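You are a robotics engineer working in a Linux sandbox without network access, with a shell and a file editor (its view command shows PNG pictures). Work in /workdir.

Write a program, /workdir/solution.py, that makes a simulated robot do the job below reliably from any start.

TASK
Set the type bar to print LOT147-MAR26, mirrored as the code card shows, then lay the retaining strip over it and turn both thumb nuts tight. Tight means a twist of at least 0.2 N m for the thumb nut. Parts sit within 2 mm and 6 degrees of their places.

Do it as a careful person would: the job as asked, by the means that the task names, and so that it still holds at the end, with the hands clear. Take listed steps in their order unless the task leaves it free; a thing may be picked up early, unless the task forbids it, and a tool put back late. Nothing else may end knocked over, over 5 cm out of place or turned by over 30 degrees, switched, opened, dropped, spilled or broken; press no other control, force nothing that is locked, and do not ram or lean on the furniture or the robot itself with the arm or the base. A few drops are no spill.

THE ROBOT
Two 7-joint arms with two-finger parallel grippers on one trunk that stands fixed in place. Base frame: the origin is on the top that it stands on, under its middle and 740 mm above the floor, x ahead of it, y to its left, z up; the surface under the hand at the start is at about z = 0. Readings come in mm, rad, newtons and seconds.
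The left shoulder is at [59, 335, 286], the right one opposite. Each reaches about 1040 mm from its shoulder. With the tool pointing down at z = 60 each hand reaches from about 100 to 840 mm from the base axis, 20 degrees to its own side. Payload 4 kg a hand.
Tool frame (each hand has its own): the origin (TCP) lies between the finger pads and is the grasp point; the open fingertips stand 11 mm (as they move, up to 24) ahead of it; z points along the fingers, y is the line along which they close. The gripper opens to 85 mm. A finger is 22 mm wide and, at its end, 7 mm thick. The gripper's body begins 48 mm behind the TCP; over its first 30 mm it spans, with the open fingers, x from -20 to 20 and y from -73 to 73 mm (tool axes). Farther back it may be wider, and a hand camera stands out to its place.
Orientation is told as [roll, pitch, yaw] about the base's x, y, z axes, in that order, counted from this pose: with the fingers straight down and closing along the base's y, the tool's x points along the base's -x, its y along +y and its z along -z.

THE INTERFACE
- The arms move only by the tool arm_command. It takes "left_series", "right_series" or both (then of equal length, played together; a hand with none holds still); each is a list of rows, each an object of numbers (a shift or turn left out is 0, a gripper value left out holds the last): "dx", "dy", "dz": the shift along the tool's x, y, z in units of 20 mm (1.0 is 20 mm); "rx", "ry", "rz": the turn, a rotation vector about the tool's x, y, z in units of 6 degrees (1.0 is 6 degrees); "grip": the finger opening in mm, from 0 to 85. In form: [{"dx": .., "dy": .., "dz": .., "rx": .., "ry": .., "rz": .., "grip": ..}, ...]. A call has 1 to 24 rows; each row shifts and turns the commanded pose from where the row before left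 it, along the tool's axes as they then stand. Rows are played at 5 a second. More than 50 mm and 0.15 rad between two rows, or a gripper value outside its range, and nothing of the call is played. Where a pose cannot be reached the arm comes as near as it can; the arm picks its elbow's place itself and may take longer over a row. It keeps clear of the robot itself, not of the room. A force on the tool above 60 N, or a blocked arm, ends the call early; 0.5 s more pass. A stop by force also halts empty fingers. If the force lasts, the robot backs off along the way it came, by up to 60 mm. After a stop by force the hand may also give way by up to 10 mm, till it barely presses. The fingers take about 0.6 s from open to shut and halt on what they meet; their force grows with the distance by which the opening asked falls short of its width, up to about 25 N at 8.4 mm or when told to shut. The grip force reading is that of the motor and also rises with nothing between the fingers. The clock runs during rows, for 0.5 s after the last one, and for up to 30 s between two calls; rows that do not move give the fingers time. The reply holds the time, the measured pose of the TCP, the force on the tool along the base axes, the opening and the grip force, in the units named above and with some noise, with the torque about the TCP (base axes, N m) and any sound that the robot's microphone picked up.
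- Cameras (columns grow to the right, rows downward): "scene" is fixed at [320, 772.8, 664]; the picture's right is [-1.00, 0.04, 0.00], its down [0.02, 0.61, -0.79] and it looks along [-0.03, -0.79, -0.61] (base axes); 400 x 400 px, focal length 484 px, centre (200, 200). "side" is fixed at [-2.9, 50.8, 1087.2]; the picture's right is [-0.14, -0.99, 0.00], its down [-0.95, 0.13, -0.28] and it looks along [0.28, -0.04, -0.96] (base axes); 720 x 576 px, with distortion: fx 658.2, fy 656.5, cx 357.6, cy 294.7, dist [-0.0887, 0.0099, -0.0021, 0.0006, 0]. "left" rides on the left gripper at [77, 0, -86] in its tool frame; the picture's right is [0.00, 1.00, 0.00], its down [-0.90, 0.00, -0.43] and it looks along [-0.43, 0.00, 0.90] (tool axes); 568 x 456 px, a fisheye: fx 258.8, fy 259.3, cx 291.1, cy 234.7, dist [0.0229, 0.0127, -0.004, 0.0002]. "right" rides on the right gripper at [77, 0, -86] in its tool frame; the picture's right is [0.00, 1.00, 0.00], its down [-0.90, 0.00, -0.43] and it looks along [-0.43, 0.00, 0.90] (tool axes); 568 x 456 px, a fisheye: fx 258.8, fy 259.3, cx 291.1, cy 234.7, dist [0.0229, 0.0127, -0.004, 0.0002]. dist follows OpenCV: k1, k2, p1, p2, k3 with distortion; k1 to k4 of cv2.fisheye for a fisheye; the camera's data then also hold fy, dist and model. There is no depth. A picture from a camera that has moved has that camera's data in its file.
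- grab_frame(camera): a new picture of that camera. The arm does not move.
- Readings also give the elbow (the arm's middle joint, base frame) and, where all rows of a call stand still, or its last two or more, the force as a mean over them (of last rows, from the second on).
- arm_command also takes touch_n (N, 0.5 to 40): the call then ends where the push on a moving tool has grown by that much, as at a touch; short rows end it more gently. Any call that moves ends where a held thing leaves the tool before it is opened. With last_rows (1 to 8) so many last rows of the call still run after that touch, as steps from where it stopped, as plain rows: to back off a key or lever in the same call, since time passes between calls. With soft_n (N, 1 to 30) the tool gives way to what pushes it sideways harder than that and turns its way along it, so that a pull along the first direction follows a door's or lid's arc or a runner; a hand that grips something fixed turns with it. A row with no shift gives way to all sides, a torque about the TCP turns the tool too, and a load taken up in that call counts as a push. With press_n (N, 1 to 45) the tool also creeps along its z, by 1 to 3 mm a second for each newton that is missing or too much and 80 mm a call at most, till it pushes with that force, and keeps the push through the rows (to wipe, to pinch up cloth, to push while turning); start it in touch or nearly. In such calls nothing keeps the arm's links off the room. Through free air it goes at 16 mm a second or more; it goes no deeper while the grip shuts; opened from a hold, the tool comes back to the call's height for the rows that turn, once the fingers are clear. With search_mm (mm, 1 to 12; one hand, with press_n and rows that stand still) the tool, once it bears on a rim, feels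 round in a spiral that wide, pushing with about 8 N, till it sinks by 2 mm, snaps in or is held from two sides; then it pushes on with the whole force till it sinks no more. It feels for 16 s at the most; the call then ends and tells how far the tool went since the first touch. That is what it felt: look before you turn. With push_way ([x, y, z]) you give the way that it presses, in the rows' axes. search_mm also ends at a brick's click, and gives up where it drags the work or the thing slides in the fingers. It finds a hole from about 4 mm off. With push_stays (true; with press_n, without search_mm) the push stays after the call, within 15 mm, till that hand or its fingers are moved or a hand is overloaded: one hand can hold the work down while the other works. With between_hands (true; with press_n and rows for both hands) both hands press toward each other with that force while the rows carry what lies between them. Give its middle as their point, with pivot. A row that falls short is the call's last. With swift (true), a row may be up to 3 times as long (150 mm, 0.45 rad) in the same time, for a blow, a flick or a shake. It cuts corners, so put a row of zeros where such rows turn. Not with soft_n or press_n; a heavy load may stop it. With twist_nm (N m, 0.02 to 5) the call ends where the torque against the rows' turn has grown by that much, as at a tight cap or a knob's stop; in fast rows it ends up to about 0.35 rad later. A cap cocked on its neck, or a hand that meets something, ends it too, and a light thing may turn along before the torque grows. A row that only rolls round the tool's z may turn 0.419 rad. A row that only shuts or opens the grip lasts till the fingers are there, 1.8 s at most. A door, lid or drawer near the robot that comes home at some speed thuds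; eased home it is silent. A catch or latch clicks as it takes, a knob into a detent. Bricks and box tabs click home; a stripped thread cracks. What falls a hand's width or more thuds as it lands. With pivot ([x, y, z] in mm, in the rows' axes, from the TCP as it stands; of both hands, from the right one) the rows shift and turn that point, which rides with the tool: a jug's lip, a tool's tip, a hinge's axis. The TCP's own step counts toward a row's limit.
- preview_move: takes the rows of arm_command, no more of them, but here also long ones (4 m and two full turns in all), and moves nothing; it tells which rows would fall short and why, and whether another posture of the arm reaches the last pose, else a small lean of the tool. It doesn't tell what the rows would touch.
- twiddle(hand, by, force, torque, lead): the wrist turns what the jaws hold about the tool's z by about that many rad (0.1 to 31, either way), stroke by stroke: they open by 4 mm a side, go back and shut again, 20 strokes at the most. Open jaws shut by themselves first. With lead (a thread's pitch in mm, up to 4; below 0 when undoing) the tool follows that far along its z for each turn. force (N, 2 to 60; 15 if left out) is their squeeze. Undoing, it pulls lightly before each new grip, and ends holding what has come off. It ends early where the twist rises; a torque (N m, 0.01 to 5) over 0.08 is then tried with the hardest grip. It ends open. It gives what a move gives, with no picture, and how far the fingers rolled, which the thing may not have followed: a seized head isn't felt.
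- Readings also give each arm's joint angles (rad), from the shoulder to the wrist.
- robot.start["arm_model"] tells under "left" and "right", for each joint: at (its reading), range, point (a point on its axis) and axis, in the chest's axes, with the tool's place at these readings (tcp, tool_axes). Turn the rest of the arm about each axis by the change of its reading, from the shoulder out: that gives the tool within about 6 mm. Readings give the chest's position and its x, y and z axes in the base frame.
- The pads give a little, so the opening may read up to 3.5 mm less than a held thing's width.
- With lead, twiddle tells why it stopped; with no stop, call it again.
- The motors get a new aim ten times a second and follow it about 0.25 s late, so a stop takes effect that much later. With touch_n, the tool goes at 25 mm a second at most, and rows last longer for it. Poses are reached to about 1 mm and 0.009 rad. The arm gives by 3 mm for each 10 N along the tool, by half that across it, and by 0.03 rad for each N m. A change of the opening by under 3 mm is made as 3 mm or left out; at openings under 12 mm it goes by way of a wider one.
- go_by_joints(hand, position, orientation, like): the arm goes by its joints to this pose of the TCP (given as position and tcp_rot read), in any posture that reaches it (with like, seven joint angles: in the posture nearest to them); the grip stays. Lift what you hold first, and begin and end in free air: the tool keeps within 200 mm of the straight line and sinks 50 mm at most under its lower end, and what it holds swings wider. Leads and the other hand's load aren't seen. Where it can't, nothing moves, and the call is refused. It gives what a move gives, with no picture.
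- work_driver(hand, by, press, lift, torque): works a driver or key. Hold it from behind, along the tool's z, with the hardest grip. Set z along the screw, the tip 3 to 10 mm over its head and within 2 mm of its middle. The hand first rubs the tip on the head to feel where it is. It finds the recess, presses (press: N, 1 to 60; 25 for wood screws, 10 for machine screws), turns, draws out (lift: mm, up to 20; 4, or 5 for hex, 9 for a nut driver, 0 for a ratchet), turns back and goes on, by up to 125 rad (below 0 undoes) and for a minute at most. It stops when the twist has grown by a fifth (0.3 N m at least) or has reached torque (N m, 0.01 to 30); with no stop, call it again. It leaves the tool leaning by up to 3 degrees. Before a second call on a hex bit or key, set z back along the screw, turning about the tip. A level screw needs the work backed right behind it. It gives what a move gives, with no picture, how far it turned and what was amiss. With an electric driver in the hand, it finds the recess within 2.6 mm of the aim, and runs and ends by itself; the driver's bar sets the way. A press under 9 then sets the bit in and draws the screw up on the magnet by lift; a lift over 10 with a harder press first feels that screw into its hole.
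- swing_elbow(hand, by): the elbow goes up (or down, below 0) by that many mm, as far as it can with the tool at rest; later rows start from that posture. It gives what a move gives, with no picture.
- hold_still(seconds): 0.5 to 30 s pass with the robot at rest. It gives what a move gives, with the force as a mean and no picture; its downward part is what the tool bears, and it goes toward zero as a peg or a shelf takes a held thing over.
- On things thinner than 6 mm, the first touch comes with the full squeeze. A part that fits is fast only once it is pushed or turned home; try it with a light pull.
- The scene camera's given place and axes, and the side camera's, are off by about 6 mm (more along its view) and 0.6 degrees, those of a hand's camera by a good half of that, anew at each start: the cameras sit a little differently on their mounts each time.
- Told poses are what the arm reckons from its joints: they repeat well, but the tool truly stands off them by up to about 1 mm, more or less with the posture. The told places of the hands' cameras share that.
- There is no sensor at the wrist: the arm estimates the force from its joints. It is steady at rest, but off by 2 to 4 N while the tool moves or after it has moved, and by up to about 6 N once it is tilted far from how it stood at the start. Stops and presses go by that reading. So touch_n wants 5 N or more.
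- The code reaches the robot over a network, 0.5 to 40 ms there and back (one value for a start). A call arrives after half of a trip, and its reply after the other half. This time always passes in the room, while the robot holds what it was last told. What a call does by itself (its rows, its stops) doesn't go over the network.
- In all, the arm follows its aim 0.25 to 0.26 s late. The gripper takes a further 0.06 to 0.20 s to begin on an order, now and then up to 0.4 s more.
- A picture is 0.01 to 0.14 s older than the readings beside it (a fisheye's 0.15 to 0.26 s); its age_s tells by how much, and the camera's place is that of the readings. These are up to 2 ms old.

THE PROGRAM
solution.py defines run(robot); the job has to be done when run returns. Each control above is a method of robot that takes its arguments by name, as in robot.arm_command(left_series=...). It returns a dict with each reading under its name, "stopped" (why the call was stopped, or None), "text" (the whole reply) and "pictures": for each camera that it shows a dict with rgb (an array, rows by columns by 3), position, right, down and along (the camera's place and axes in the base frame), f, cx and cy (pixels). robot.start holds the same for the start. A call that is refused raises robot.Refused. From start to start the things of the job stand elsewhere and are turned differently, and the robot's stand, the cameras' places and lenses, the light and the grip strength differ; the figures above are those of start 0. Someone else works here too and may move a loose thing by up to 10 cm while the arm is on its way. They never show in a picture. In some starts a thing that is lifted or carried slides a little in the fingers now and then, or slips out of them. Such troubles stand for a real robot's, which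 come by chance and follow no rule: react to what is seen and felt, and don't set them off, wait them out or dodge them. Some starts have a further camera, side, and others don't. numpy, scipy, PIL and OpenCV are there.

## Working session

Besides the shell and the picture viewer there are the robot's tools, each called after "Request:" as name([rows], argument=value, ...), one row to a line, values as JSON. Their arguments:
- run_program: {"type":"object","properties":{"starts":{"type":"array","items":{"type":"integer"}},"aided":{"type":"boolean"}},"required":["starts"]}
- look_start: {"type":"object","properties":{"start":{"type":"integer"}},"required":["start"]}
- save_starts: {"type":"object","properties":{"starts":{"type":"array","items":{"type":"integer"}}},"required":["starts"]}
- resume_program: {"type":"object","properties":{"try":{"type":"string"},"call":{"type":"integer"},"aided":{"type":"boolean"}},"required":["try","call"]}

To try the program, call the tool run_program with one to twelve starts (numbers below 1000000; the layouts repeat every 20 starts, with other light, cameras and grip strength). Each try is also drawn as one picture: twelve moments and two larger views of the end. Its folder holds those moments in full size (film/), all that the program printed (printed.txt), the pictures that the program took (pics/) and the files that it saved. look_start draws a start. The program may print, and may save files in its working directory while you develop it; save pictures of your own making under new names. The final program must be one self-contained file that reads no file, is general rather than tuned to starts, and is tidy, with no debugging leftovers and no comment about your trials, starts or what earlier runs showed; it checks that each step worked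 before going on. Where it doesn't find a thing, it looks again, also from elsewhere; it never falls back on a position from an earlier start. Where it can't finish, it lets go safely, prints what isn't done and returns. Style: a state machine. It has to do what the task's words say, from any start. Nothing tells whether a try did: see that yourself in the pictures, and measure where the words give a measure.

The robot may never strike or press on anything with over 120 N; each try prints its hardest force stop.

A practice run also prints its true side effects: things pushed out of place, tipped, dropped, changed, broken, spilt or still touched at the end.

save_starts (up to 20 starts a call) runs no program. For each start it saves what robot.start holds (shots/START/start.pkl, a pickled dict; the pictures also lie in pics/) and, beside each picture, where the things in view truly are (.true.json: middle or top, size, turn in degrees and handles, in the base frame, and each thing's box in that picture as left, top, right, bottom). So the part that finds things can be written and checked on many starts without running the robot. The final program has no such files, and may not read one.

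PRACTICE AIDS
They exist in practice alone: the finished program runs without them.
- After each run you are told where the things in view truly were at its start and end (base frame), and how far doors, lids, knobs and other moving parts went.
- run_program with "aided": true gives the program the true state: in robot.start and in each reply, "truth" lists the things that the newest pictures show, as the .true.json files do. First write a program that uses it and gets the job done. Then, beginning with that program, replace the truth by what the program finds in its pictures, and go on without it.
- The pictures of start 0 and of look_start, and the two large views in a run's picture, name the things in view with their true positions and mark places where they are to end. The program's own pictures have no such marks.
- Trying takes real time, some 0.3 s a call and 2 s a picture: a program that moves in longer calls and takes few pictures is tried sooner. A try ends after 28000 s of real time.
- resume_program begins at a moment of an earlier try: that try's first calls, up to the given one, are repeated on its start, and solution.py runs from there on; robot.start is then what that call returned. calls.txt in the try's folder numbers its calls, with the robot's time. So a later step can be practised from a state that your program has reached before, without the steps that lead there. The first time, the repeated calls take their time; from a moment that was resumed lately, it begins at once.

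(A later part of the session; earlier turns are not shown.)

```bash
cd /workdir; cat src/b_vision.py
```

```text
# ---------------------------------------------------------------- vision

def sample(image, pixels):
    """The image at these (column, row) pairs."""
    count = pixels.size // 2
    rows = np.resize(pixels.astype(np.float32), (count // 256 + 1, 256, 2))
    values = cv2.remap(image, rows, None, cv2.INTER_LINEAR, borderMode=cv2.BORDER_REPLICATE)
    return values.reshape((-1,) + image.shape[2:])[:count].reshape(pixels.shape[:-1] + image.shape[2:])


class Eye:
    """What is known of one hand's camera: the error of its mount and its colours for wood and paper."""

    def __init__(self):
        self.mount = np.zeros(6)
        self.wood, self.paper = -0.45, 0.0


class View:
    """One picture of a hand's fisheye camera."""

    def __init__(self, picture, eye, tcp, tool, opening):
        self.eye, self.tcp, self.tool, self.opening = eye, tcp, tool, opening
        rgb = np.asarray(picture["rgb"], np.float32)[..., :3]
        self.light, self.red, self.blue = rgb.mean(axis=2), rgb[..., 0], rgb[..., 2]
        self.log_light = np.log(self.light + 15)
        self.colour = np.log(cv2.GaussianBlur(rgb, (0, 0), 0.6) + 6)
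        self.blueness = self.colour[..., 2] - self.colour[..., 0]
        u, _, v = np.linalg.svd(np.array([picture["right"], picture["down"], picture["along"]], float).T)
        self.told_axes, self.told_place = u @ v, tcp + tool @ CAMERA_AT
        self.focal = np.array([picture["f"], picture.get("fy", picture["f"])], float)
        self.centre = np.array([picture["cx"], picture["cy"]], float)
        self.lens = np.array(picture["dist"][:4], float)

    @property
    def tone(self):
        """Blueness on a scale with the table's wood at 0 and white paper at 1."""
        return (self.blueness - np.float32(self.eye.wood)) / np.float32(self.eye.paper - self.eye.wood)

    @property
    def place(self):
        return self.told_place + self.told_axes @ self.eye.mount[:3]

    def in_camera(self, points, mount=None):
        mount = self.eye.mount if mount is None else mount
        return ((points - self.told_place) @ self.told_axes - mount[:3]) @ Rotation.from_rotvec(mount[3:]).as_matrix()

    def project(self, points, mount=None):
        q = self.in_camera(points, mount)
        off = np.hypot(q[..., 0], q[..., 1]) + 1e-9
        angle = np.arctan2(off, q[..., 2])
        a2, k = angle ** 2, self.lens
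        bent = angle * (1 + a2 * (k[0] + a2 * (k[1] + a2 * (k[2] + a2 * k[3]))))
        return q[..., :2] * (bent / off)[..., None] * self.focal + self.centre

    def sees(self, points):
        """Which points lie in the picture and are not hidden by the gripper."""
        q, pixels = self.in_camera(points), self.project(points)
        seen = q[..., 2] > 0.5 * np.linalg.norm(q, axis=-1)
        seen &= np.all((pixels > 4) & (pixels < np.array(self.light.shape[::-1]) - 5), axis=-1)
        origin, ray = (self.place - self.tcp) @ self.tool, (points - self.place) @ self.tool
        tip, half = tip_ahead(self.opening), self.opening / 2
        for x, front in ((20.0, -10.0), (12.0, tip + 2), (-12.0, tip + 2)):
            part = (x - origin[0]) / np.minimum(ray[..., 0], -1e-6)
            y, z = np.abs(origin[1] + part * ray[..., 1]), origin[2] + part * ray[..., 2]
            finger = (z < front) & (y > half - 1) & (y < half + 12 + 0.8 * (tip - z))
            seen &= ~((part < 1) & (finger | (z < -45)))
        return seen

    def at(self, image, points):
        return sample(image, self.project(points))

    def at_height(self, point, height):
        """The point of that height on the line of sight through a point."""
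        ray = point - self.place
        return self.place + ray * ((height - self.place[2]) / ray[..., 2])[..., None]


def mosaic(views, points, channel):
    """A channel at these points, each from the view that looks at it most steeply, and which points were seen."""
    values, best = None, np.zeros(points.shape[:-1])
    for view in views:
        ray = view.place - points
        steep = np.where(view.sees(points), ray[..., 2] / np.linalg.norm(ray, axis=-1), 0.0)
        seen = view.at(getattr(view, channel), points)
        values = np.zeros_like(seen) if values is None else values
        better = steep > best
        values[better], best[better] = seen[better], steep[better]
    return values, best > 0


def disc(radius):
    return cv2.getStructuringElement(cv2.MORPH_ELLIPSE, (2 * radius + 1, 2 * radius + 1))


def morph(mask, operation, radius):
    return cv2.morphologyEx(mask.astype(np.uint8), operation, disc(radius)).astype(bool)


def blobs(mask, least):
    """The connected parts of a mask with at least that many cells, the largest first."""
    labels, count = ndimage.label(mask)
    sizes = np.bincount(labels.ravel(), minlength=count + 1)[1:]
    return [labels == i + 1 for i in np.argsort(-sizes) if sizes[i] >= least]


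def peaks(score, least, spacing):
    """The cells of a score's local maxima, the highest first."""
    cells = np.argwhere((score >= ndimage.maximum_filter(score, spacing)) & (score > least))
    return sorted(map(tuple, cells), key=lambda cell: -score[cell])


def long_box(points):
    """The place and size of the least rectangle round level points, its x axis toward the robot's right."""
    (x, y), (a, b), yaw = cv2.minAreaRect(points[:, :2].astype(np.float32))
    if a < b:
        a, b, yaw = b, a, yaw + 90
    return Place(np.array([x, y, 0.0]), wrapped(yaw + 90, 180) - 90), (a, b)


def learn_colours(view):
    """Takes the camera's colours from a view of the table with a card at its far side."""
    points = grid(250, 300, 4) + [view.place[0] + 60, view.place[1], 0]
    values = view.at(view.blueness, points)[view.sees(points) & (view.at(view.light, points) > 45)]
    levels = np.arange(-1.4, 0.8, 0.01)
    counts = ndimage.gaussian_filter1d(np.histogram(values, np.r_[levels, 0.8] - 0.005)[0].astype(float), 3)
    wood = levels[np.argmax(counts * (levels < np.percentile(values, 45)))]
    view.eye.wood = wood
    tops = counts * (counts >= ndimage.maximum_filter1d(counts, 11)) * (np.abs(levels - wood - 0.55) < 0.3)
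    view.eye.paper = levels[np.argmax(tops)] if tops.any() else wood + 0.45


def find_edges(image, pixels, window):
    """Finds the falling edge next to each row of pixels: a point on it, its normal and its contrast per pixel."""
    tangent = pixels[:, -1] - pixels[:, 0]
    normal = tangent[:, ::-1] * [-1, 1] / (np.linalg.norm(tangent, axis=1, keepdims=True) + 1e-9)
    offsets = np.arange(-window - 1, window + 1.01, 0.25)
    profile = sample(image, pixels[:, :, None] + normal[:, None, None] * offsets[:, None]).mean(axis=1)
    fall = -4 * ndimage.gaussian_filter1d(profile, 2.0, axis=1, order=1, mode="nearest")
    tops = np.where(fall >= ndimage.maximum_filter1d(fall, 3, axis=1), fall, 0) * (np.abs(offsets) <= window)
    top = np.argmax(tops * np.exp(-0.5 * (offsets / (0.6 * window)) ** 2), axis=1).clip(1, len(offsets) - 2)
    rows = np.arange(len(pixels))
    before, peak, after = fall[rows, top - 1], fall[rows, top], fall[rows, top + 1]
    offset = offsets[top] + 0.125 * (before - after) / np.minimum(before - 2 * peak + after, -1e-9)
    return pixels.mean(axis=1) + normal * offset[:, None], normal, tops[rows, top]


def fit_edges(images, project, usable, start, doubt, contrast, windows):
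    """Fits a model's parameters so that its edges, which project(parameters) draws into each image, lie on
    falling edges there. Gives the parameters and the share of the usable edges that agree."""
    fitted = prior = np.array(start, float)
    for window in windows:
        found = [find_edges(image, pixels, window) for image, pixels in zip(images, project(fitted))]
        points, normals, contrasts = (np.concatenate(part) for part in zip(*found))
        good = usable & (contrasts > contrast)

        def misses(x):
            return ((np.concatenate(project(x)).mean(axis=1) - points) * normals).sum(axis=1)[good]

        def residuals(x):
            miss = misses(x) / (0.25 * window)
            return np.r_[np.sign(miss) * np.sqrt(np.log1p(miss ** 2)), (x - prior) / doubt]

        fitted = least_squares(residuals, fitted, x_scale=doubt, max_nfev=12).x
    return fitted, np.sum(np.abs(misses(fitted)) < 0.6) / max(1, usable.sum())


def best_place(view, image, edges, guess, reach, heights, turns=(0.0,)):
    """The place of a thing, within reach of a guess and off by one of the heights and turns, that lays its
    level edges best on falling edges of the image."""
    half = np.ceil(np.abs(edges[..., :2]).max(axis=(0, 1))).astype(int)
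    inward = np.cross(UP, edges[:, 1] - edges[:, 0])[:, :2]
    model = np.zeros((*(2 * half + 1), 2), np.float32)
    cells = np.round(along(edges, 4)[..., :2] + half).astype(int)
    np.add.at(model, (cells[..., 0], cells[..., 1]), np.sign(inward)[:, None])
    field, trials = grid(*(half + reach), 1.0) + edges[0, 0, 2] * UP, []
    seen = view.sees(guess.point(field))[..., None]
    for height, turn in itertools.product(heights, turns):
        place = Place(guess.p + height * UP, guess.yaw + turn)
        slopes = np.dstack(np.gradient(cv2.GaussianBlur(view.at(image, place.point(field)), (0, 0), 0.7))) * seen
        score = cv2.matchTemplate(np.sign(slopes) * np.sqrt(np.abs(slopes)), model, cv2.TM_CCORR)
        i, j = np.unravel_index(np.argmax(score), score.shape)
        trials.append((score[i, j], place.shifted(i - reach, j - reach)))
    return max(trials, key=lambda trial: trial[0])[1]


BAR_EDGES = np.concatenate([outline(BAR_SIZE, (14, 2))] + [outline(POCKET_SIZE, centre=pocket_x(i))[:, ::-1]
                                                           for i in range(len(CODE))]) + BAR_TOP * UP
TRAY_EDGES = outline(TRAY_SIZE, (12, 8)) + TRAY_TOP * UP
STRIP_EDGES = np.concatenate([outline(STRIP_SIZE, (12, 6)), outline(WINDOW_SIZE, (6, 4))[:, ::-1]]) + STRIP_THICK * UP


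def calibrate(views, bar):
    """Fits the camera's mount and the bar's place to views of the empty bar from several sides, of which the
    first shows all of it. Gives them with the share of the bar's edges that agree."""
    eye, count = views[0].eye, len(views)
    points = along(BAR_EDGES)
    heights = np.arange(-14.0, 14.1, 2.0)
    bar = Place(bar.p, best_place(views[0], views[0].light, BAR_EDGES, bar, 22, heights, np.arange(-3.0, 3.1)).yaw)
    shifts = [best_place(view, view.light, BAR_EDGES, bar, 22, heights, (-0.6, 0.0, 0.6)).p - bar.p for view in views]

    def project_each(x):
        return [view.project(Place(bar.p + shift + x[3 * i:3 * i + 3], bar.yaw + x[-1]).point(points))
                for i, (view, shift) in enumerate(zip(views, shifts))]

    def project_all(x):
        placed = Place(bar.p + [x[6], x[7], 0], bar.yaw + x[8]).point(points)
        return [view.project(placed + x[9 + 3 * i:12 + 3 * i], x[:6]) for i, view in enumerate(views)]

    images = [view.light for view in views]
    usable = np.concatenate([view.sees(bar.point(points) + shift).all(axis=1) for view, shift in zip(views, shifts)])
    rough, _ = fit_edges(images, project_each, usable, np.zeros(3 * count + 1), np.r_[[4.0] * 3 * count, 2.0], 2.5, (4, 3, 2))
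    drawn = np.concatenate(project_each(rough)).mean(axis=1)[usable]
    doubt = np.r_[[4.0] * 3, [0.008] * 3, 20.0, 20.0, 3.0, [0.25] * 3 * count]
    start = np.r_[eye.mount, np.zeros(3 + 3 * count)]
    start = least_squares(lambda x: np.r_[(np.concatenate(project_all(x)).mean(axis=1)[usable] - drawn).ravel(),
                                          (x - start) / doubt], start, x_scale=doubt).x
    start[9:] = 0
    x, share = fit_edges(images, project_all, usable, start, doubt, 2.5, (3, 2, 1.5, 1.2))
    return x[:6], Place(bar.p + [x[6], x[7], 0], bar.yaw + x[8]), share


def fit_bar(view, bar, filled):
    """The bar's place as it shows in one view, in which that many of its pockets are filled or hidden."""
    points = along(np.concatenate([BAR_EDGES[:-4 * len(CODE)], BAR_EDGES[len(BAR_EDGES) - 4 * max(0, len(CODE) - filled):]]))

    def placed(x):
        return Place(bar.point([x[0], x[1], 0]), bar.yaw + x[2])

    x, share = fit_edges([view.light], lambda x: [view.project(placed(x).point(points))], view.sees(bar.point(points)).all(axis=1),
                         np.zeros(3), np.array([0.3, 1.0, 0.2]), 2.5, (3, 2, 1.2))
    return placed(x) if share > 0.5 else bar


def glyph_ink(sign, points, blur):
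    """How dark a slug's face is at these points of its own frame."""
    gap = np.full(points.shape[:-1], np.inf)
    for stroke in FONT[sign]:
        corners = (np.array(stroke, float) - [2, 3]) * [-2, 2]
        for a, b in zip(corners[:-1], corners[1:]):
            part = np.clip((points[..., :2] - a) @ (b - a) / ((b - a) @ (b - a)), 0, 1)
            gap = np.minimum(gap, np.linalg.norm(points[..., :2] - a - part[..., None] * (b - a), axis=-1))
    return 1 / (1 + np.exp((gap - 1.05) / blur))


class Patch:
    """The points of a slug's face at which it is compared with the signs, whatever shadow lies across it."""

    def __init__(self, half_x, half_y, step, blur):
        self.points = grid(half_x, half_y, step)
        x, y, _ = self.points.reshape(-1, 3).T
        self.shading = np.linalg.qr(np.array([x ** 0, x, y], np.float32).T)[0]
        self.glyphs = {sign: self.pattern(-glyph_ink(sign, self.points, blur).ravel()) for sign in FONT}

    def pattern(self, values):
        values = values - values @ self.shading @ self.shading.T
        return values / (np.linalg.norm(values, axis=-1, keepdims=True) + 1e-6)


COARSE, FINE = Patch(6, 8, 1.0, 0.5), Patch(5.5, 7.5, 0.5, 0.35)


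def fit_glyph(view, sign, face):
    """Refines the place of a face that shows this sign; gives it with the match, 1 at best."""
    def moved(x):
        return Place(face.point([x[0], x[1], 0]), face.yaw + x[2])

    def residuals(x):
        return FINE.pattern(view.at(view.log_light, moved(x).point(FINE.points)).ravel()) - FINE.glyphs[sign]

    x, steps = np.zeros(3), np.diag([0.25, 0.25, 2.0])
    for _ in range(6):
        slopes = np.array([residuals(x + step) - residuals(x - step) for step in steps]).T / 2
        x -= steps @ np.clip(np.linalg.lstsq(slopes, residuals(x), rcond=None)[0], -3, 3)
    return moved(x), 1 - 0.5 * np.sum(residuals(x) ** 2)


def read_face(view, point, reach=4, signs=tuple(FONT), turns=tuple(range(0, 360, 10))):
    """The likeliest signs of a face near a point, as (match, sign, place of the face), the best first."""
    field = grid(6 + reach, 8 + reach, 1.0)
    soft = cv2.GaussianBlur(view.log_light, (0, 0), 0.6)
    patches = view.at(soft, np.array([Place(point, turn).point(field) for turn in turns]))
    windows = np.lib.stride_tricks.sliding_window_view(patches, COARSE.points.shape[:2], axis=(1, 2))
    match = COARSE.pattern(windows.reshape(windows.shape[:3] + (-1,))) @ np.float32([COARSE.glyphs[sign] for sign in signs]).T
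    readings = []
    for index in np.argsort(-match.max(axis=(0, 1, 2)))[:4]:
        turn, i, j = np.unravel_index(np.argmax(match[..., index]), match.shape[:3])
        sign = signs[index]
        face, score = fit_glyph(view, sign, Place(point, turns[turn]).shifted(i - reach, j - reach))
        readings.append((score, sign, face))
    return sorted(readings, key=lambda reading: -reading[0])


def looks_like_face(view, sign, face):
    """Whether the whole face is in sight, with dark strokes on an even, pale ground."""
    points, ink = face.point(FINE.points), glyph_ink(sign, FINE.points, 0.35)
    light, ground = view.at(view.light, points), ink < 0.1
    white, evenness = np.median(light[ground]), 0.85 if sign == "-" else 0.55
    return bool(view.sees(points[::11, ::15]).all() and np.median(light[ink > 0.85]) < 0.5 * white
                and np.percentile(light[ground], 8) > evenness * white and 0.22 < np.median(view.at(view.tone, points)[ground]) < 1.6)


def find_faces(view, centre, reach, allowed):
    """Reads the upturned slug faces at the height of centre; allowed(points) tells where they may be."""
    points = grid(reach, reach, 1.0) + centre
    light, tone = view.at(view.light, points), view.at(view.tone, points)
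    white = cv2.morphologyEx(light, cv2.MORPH_CLOSE, disc(3))
    pale = cv2.GaussianBlur((tone > 0.25).astype(np.float32), (0, 0), 3.0)
    ink = cv2.GaussianBlur(np.where(tone > 0.1, 1 - light / (white + 1), 0).astype(np.float32), (0, 0), 3.5)
    score = ink * (pale > 0.6) * view.sees(points) * allowed(points)
    faces = []
    for cell in peaks(score, 0.04, 11)[:30]:
        best, second = read_face(view, points[cell])[:2]
        if best[0] > 0.77 and 1 - second[0] > 1.2 * (1 - best[0]) and looks_like_face(view, *best[1:]):
            faces.append(best)
    return sorted(faces, key=lambda face: -face[0])


def find_nuts(views, centre, half_x, half_y, allowed):
    """Brass rings with a dark bore whose tops lie at the height of centre, as (score, middle), the best first."""
    step = 1.5
    points = grid(half_x, half_y, step) + centre
    offsets = grid(24, 24, step)
    radius, bearing = np.hypot(offsets[..., 0], offsets[..., 1]), np.arctan2(offsets[..., 1], offsets[..., 0])

    def mean(image, inner, outer, sector=True):
        kernel = ((radius >= inner) & (radius <= outer) & sector).astype(np.float32)
        return cv2.filter2D(image, -1, kernel / kernel.sum(), borderType=cv2.BORDER_REPLICATE)

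    found = []
    for view in views:
        colour, tone = view.at(view.colour, points), view.at(view.tone, points)
        light = colour[..., :2].mean(axis=2)
        brass = np.dstack([1.5 * light, colour[..., 1] - colour[..., 2]])
        rims = []
        for middle in np.arange(8) * math.pi / 4:
            sector = np.cos(bearing - middle) > 0.9
            rims.append(np.linalg.norm(mean(brass, 6, 11, sector) - mean(brass, 16, 21, sector), axis=2))
        rim = np.sort(rims, axis=0)[1:4].mean(axis=0)
        bore = np.min([mean(light, 5, 10, np.cos(bearing - middle) > 0.7) for middle in np.arange(4) * math.pi / 2], axis=0)
        score = np.sqrt(np.maximum(bore - mean(light, 0, 2.2), 0) * rim) * (mean(tone, 5, 11) < 0.25)
        score *= morph(view.sees(points), cv2.MORPH_ERODE, 7) & allowed(points)
        found += [(score[cell], points[cell]) for cell in peaks(score, 0.22, 15)]
    nuts = []
    for score, point in sorted(found, key=lambda nut: -nut[0]):
        if all(apart(point, other) > 20 for _, other in nuts):
            nuts.append((score, point))
    return nuts


def find_bore(view, top, reach=2.0):
    """The middle of a nut's bore near a point of its top, and how much darker it is than the brass."""
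    shifts, patch = grid(reach, reach, 0.2).reshape(-1, 3), grid(6, 6, 0.5).reshape(-1, 3)
    radius = np.linalg.norm(patch, axis=1)
    light = view.at(view.light, top + shifts[:, None] + patch)
    bore, brass = (light[:, ring].mean(axis=1) for ring in (radius <= NUT_BORE / 2, (radius > 3.4) & (radius < 5.5)))
    best = np.argmax(brass - bore)
    return top + shifts[best], 1 - bore[best] / (brass[best] + 1)


def unevenness(view, top):
    """How much the light varies from the bore outward over a nut: little on its flat top, much round its collar."""
    radii, bearings = np.arange(5.0, 10.1, 0.5), np.radians(np.arange(0, 360, 15))
    spokes = radii[:, None, None] * np.stack([np.cos(bearings), np.sin(bearings), 0 * bearings], axis=-1)
    light = view.at(view.log_light, top + spokes)
    return np.median(np.std(light - np.vander(radii, 2) @ np.polyfit(radii, light, 1), axis=0))


def silhouette(view, solids, middle, half):
    """How much of each cell of a level 1 mm grid round a point is hidden by convex solids."""
    fine = np.zeros((8 * half + 4, 8 * half + 4), np.uint8)
    for solid in solids:
        corners = 4 * ((view.at_height(solid, middle[2]) - middle)[:, 1::-1] + half) + 1.5
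        cv2.fillConvexPoly(fine, cv2.convexHull(np.round(corners).astype(np.int32)), 255)
    return cv2.resize(fine, None, fx=0.25, fy=0.25, interpolation=cv2.INTER_AREA) / np.float32(255)


def slug_colour(known, steel, view, points):
    """From -1 to 1: how much each cell of such a grid looks like a slug, which is bluer than wood and warmer than steel.
    It is 0 where known solids account for the cell, and in shadows before the steel solids, which are warm too."""
    half, tone, light = len(points) // 2, view.at(view.tone, points), view.at(view.light, points)
    hidden, on_steel = (cv2.dilate(silhouette(view, solids, points[half, half], half), disc(1)) for solids in (known, steel))
    weight, warmth = view.sees(points) * (1 - hidden), (1.15 - tone) / 0.1
    on_steel = on_steel * weight > 0.5
    if on_steel.sum() > 500:
        lit = on_steel & (light > 0.75 * np.percentile(light[on_steel], 75))
        warmth = np.where(on_steel, np.minimum((0.93 * np.median(tone[lit]) - tone) / 0.04, lit), warmth)
    return np.float32(np.clip(np.minimum((tone - 0.4) / 0.2, warmth), -1, 1) * weight)


def brass_colour(view, points):
    """From -1 to 1: how much each cell of a level grid looks like brass. That is yellower than the wood round it,
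    or else glares, which counts for half. A glare that is almost white tells nothing."""
    def over_ground(values):
        values = values - np.median(values[is_wood])
        return values - (cv2.medianBlur(np.clip(120 * values * is_wood + 128.5, 0, 255).astype(np.uint8), 61) - 128.0) / 120

    tone, (red, green, blue) = view.at(view.tone, points), np.moveaxis(view.at(view.colour, points), -1, 0)
    is_wood = tone <= max(0.5, tone.min())
    yellow, orange = over_ground(green - blue), over_ground(red - green)
    hue = cv2.morphologyEx(np.minimum(yellow, yellow - 1.5 * orange) * (view.at(view.light, points) > 25), cv2.MORPH_CLOSE, disc(1))
    glare = (over_ground(green) > 0.3) & (yellow + orange > -0.25)
    least = np.select([glare, (view.at(view.red, points) > 232) & (tone < 0.9)], [0.5, 0.0], -1.0)
    return np.float32(np.clip(hue / 0.1 - 1, least, 1) * view.sees(points))


def is_brass(views, top):
    """Whether a ring round this point has the colour of brass in one of the views."""
    offsets = grid(45, 45, 1.5)
    ring = np.abs(np.linalg.norm(offsets, axis=-1) - 7.5) < 3.5
    return any(brass_colour(view, top + offsets)[ring].mean() > -0.15 for view in views if view.sees(top))


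def fit_silhouette(views, colour, shapes, middle, turns, reach):
    """Tries shapes, each a list of convex solids, at these turns and within reach of a point, on the patches that
    colour(view, grid) marks. Gives the best one's match, 1 where it covers a patch exactly, its index and its place."""
    half, trials = 40, []
    patches = [colour(view, grid(half + reach, half + reach, 1.0) + middle) for view in views]
    for (index, solids), turn in itertools.product(enumerate(shapes), turns):
        shadows = [silhouette(view, Place(middle, turn).point(solids), middle, half) for view in views]
        score = sum(cv2.matchTemplate(image, shadow, cv2.TM_CCORR)
                    - cv2.matchTemplate(np.maximum(image, 0), cv2.dilate(shadow, disc(3)) - shadow, cv2.TM_CCORR)
                    for image, shadow in zip(patches, shadows))
        i, j = np.unravel_index(np.argmax(score), score.shape)
        trials.append((score[i, j], score[i, j] / np.sum(shadows), index, Place(middle + [i - reach, j - reach, 0], turn)))
    return max(trials, key=lambda trial: trial[0])[1:]


def find_strip(views, near):
    """The place of the blue strip in a region of points at about its height."""
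    tone, seen = mosaic(views, near, "tone")
    for blob in blobs(morph(seen & (tone > 1.7), cv2.MORPH_CLOSE, 2), 500):
        place, size = long_box(near[blob])
        if 0.85 < size[0] / STRIP_SIZE[0] < 1.25 and 0.6 < size[1] / STRIP_SIZE[1] < 1.6:
            return place
    return None


def fit_strip(views, strip, doubt, reach, heights=(0.0,)):
    """Fits the strip's top face, from a guess of its place. Gives the place, the slopes across and along it
    in degrees, and the share of its edges that agree. doubt is for x, y, z, yaw and the slopes."""
    blues = [view.blue - np.float32(math.exp(view.eye.wood)) * view.red for view in views]
    points, middle = along(STRIP_EDGES), best_place(views[0], blues[0], STRIP_EDGES, strip, reach, heights).p

    def placed(x):
        return middle + x[:3] + points @ Rotation.from_euler("xyz", [x[4], x[5], strip.yaw + x[3]], degrees=True).as_matrix().T

    usable = np.concatenate([view.sees(placed(np.zeros(6))).all(axis=1) for view in views])
    x, share = fit_edges(blues, lambda x: [view.project(placed(x)) for view in views], usable, np.zeros(6),
                         np.array(doubt, float), 2.0, (7, 4, 2.5, 1.5))
    return Place(middle + x[:3], strip.yaw + x[3]), x[4:], share
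```

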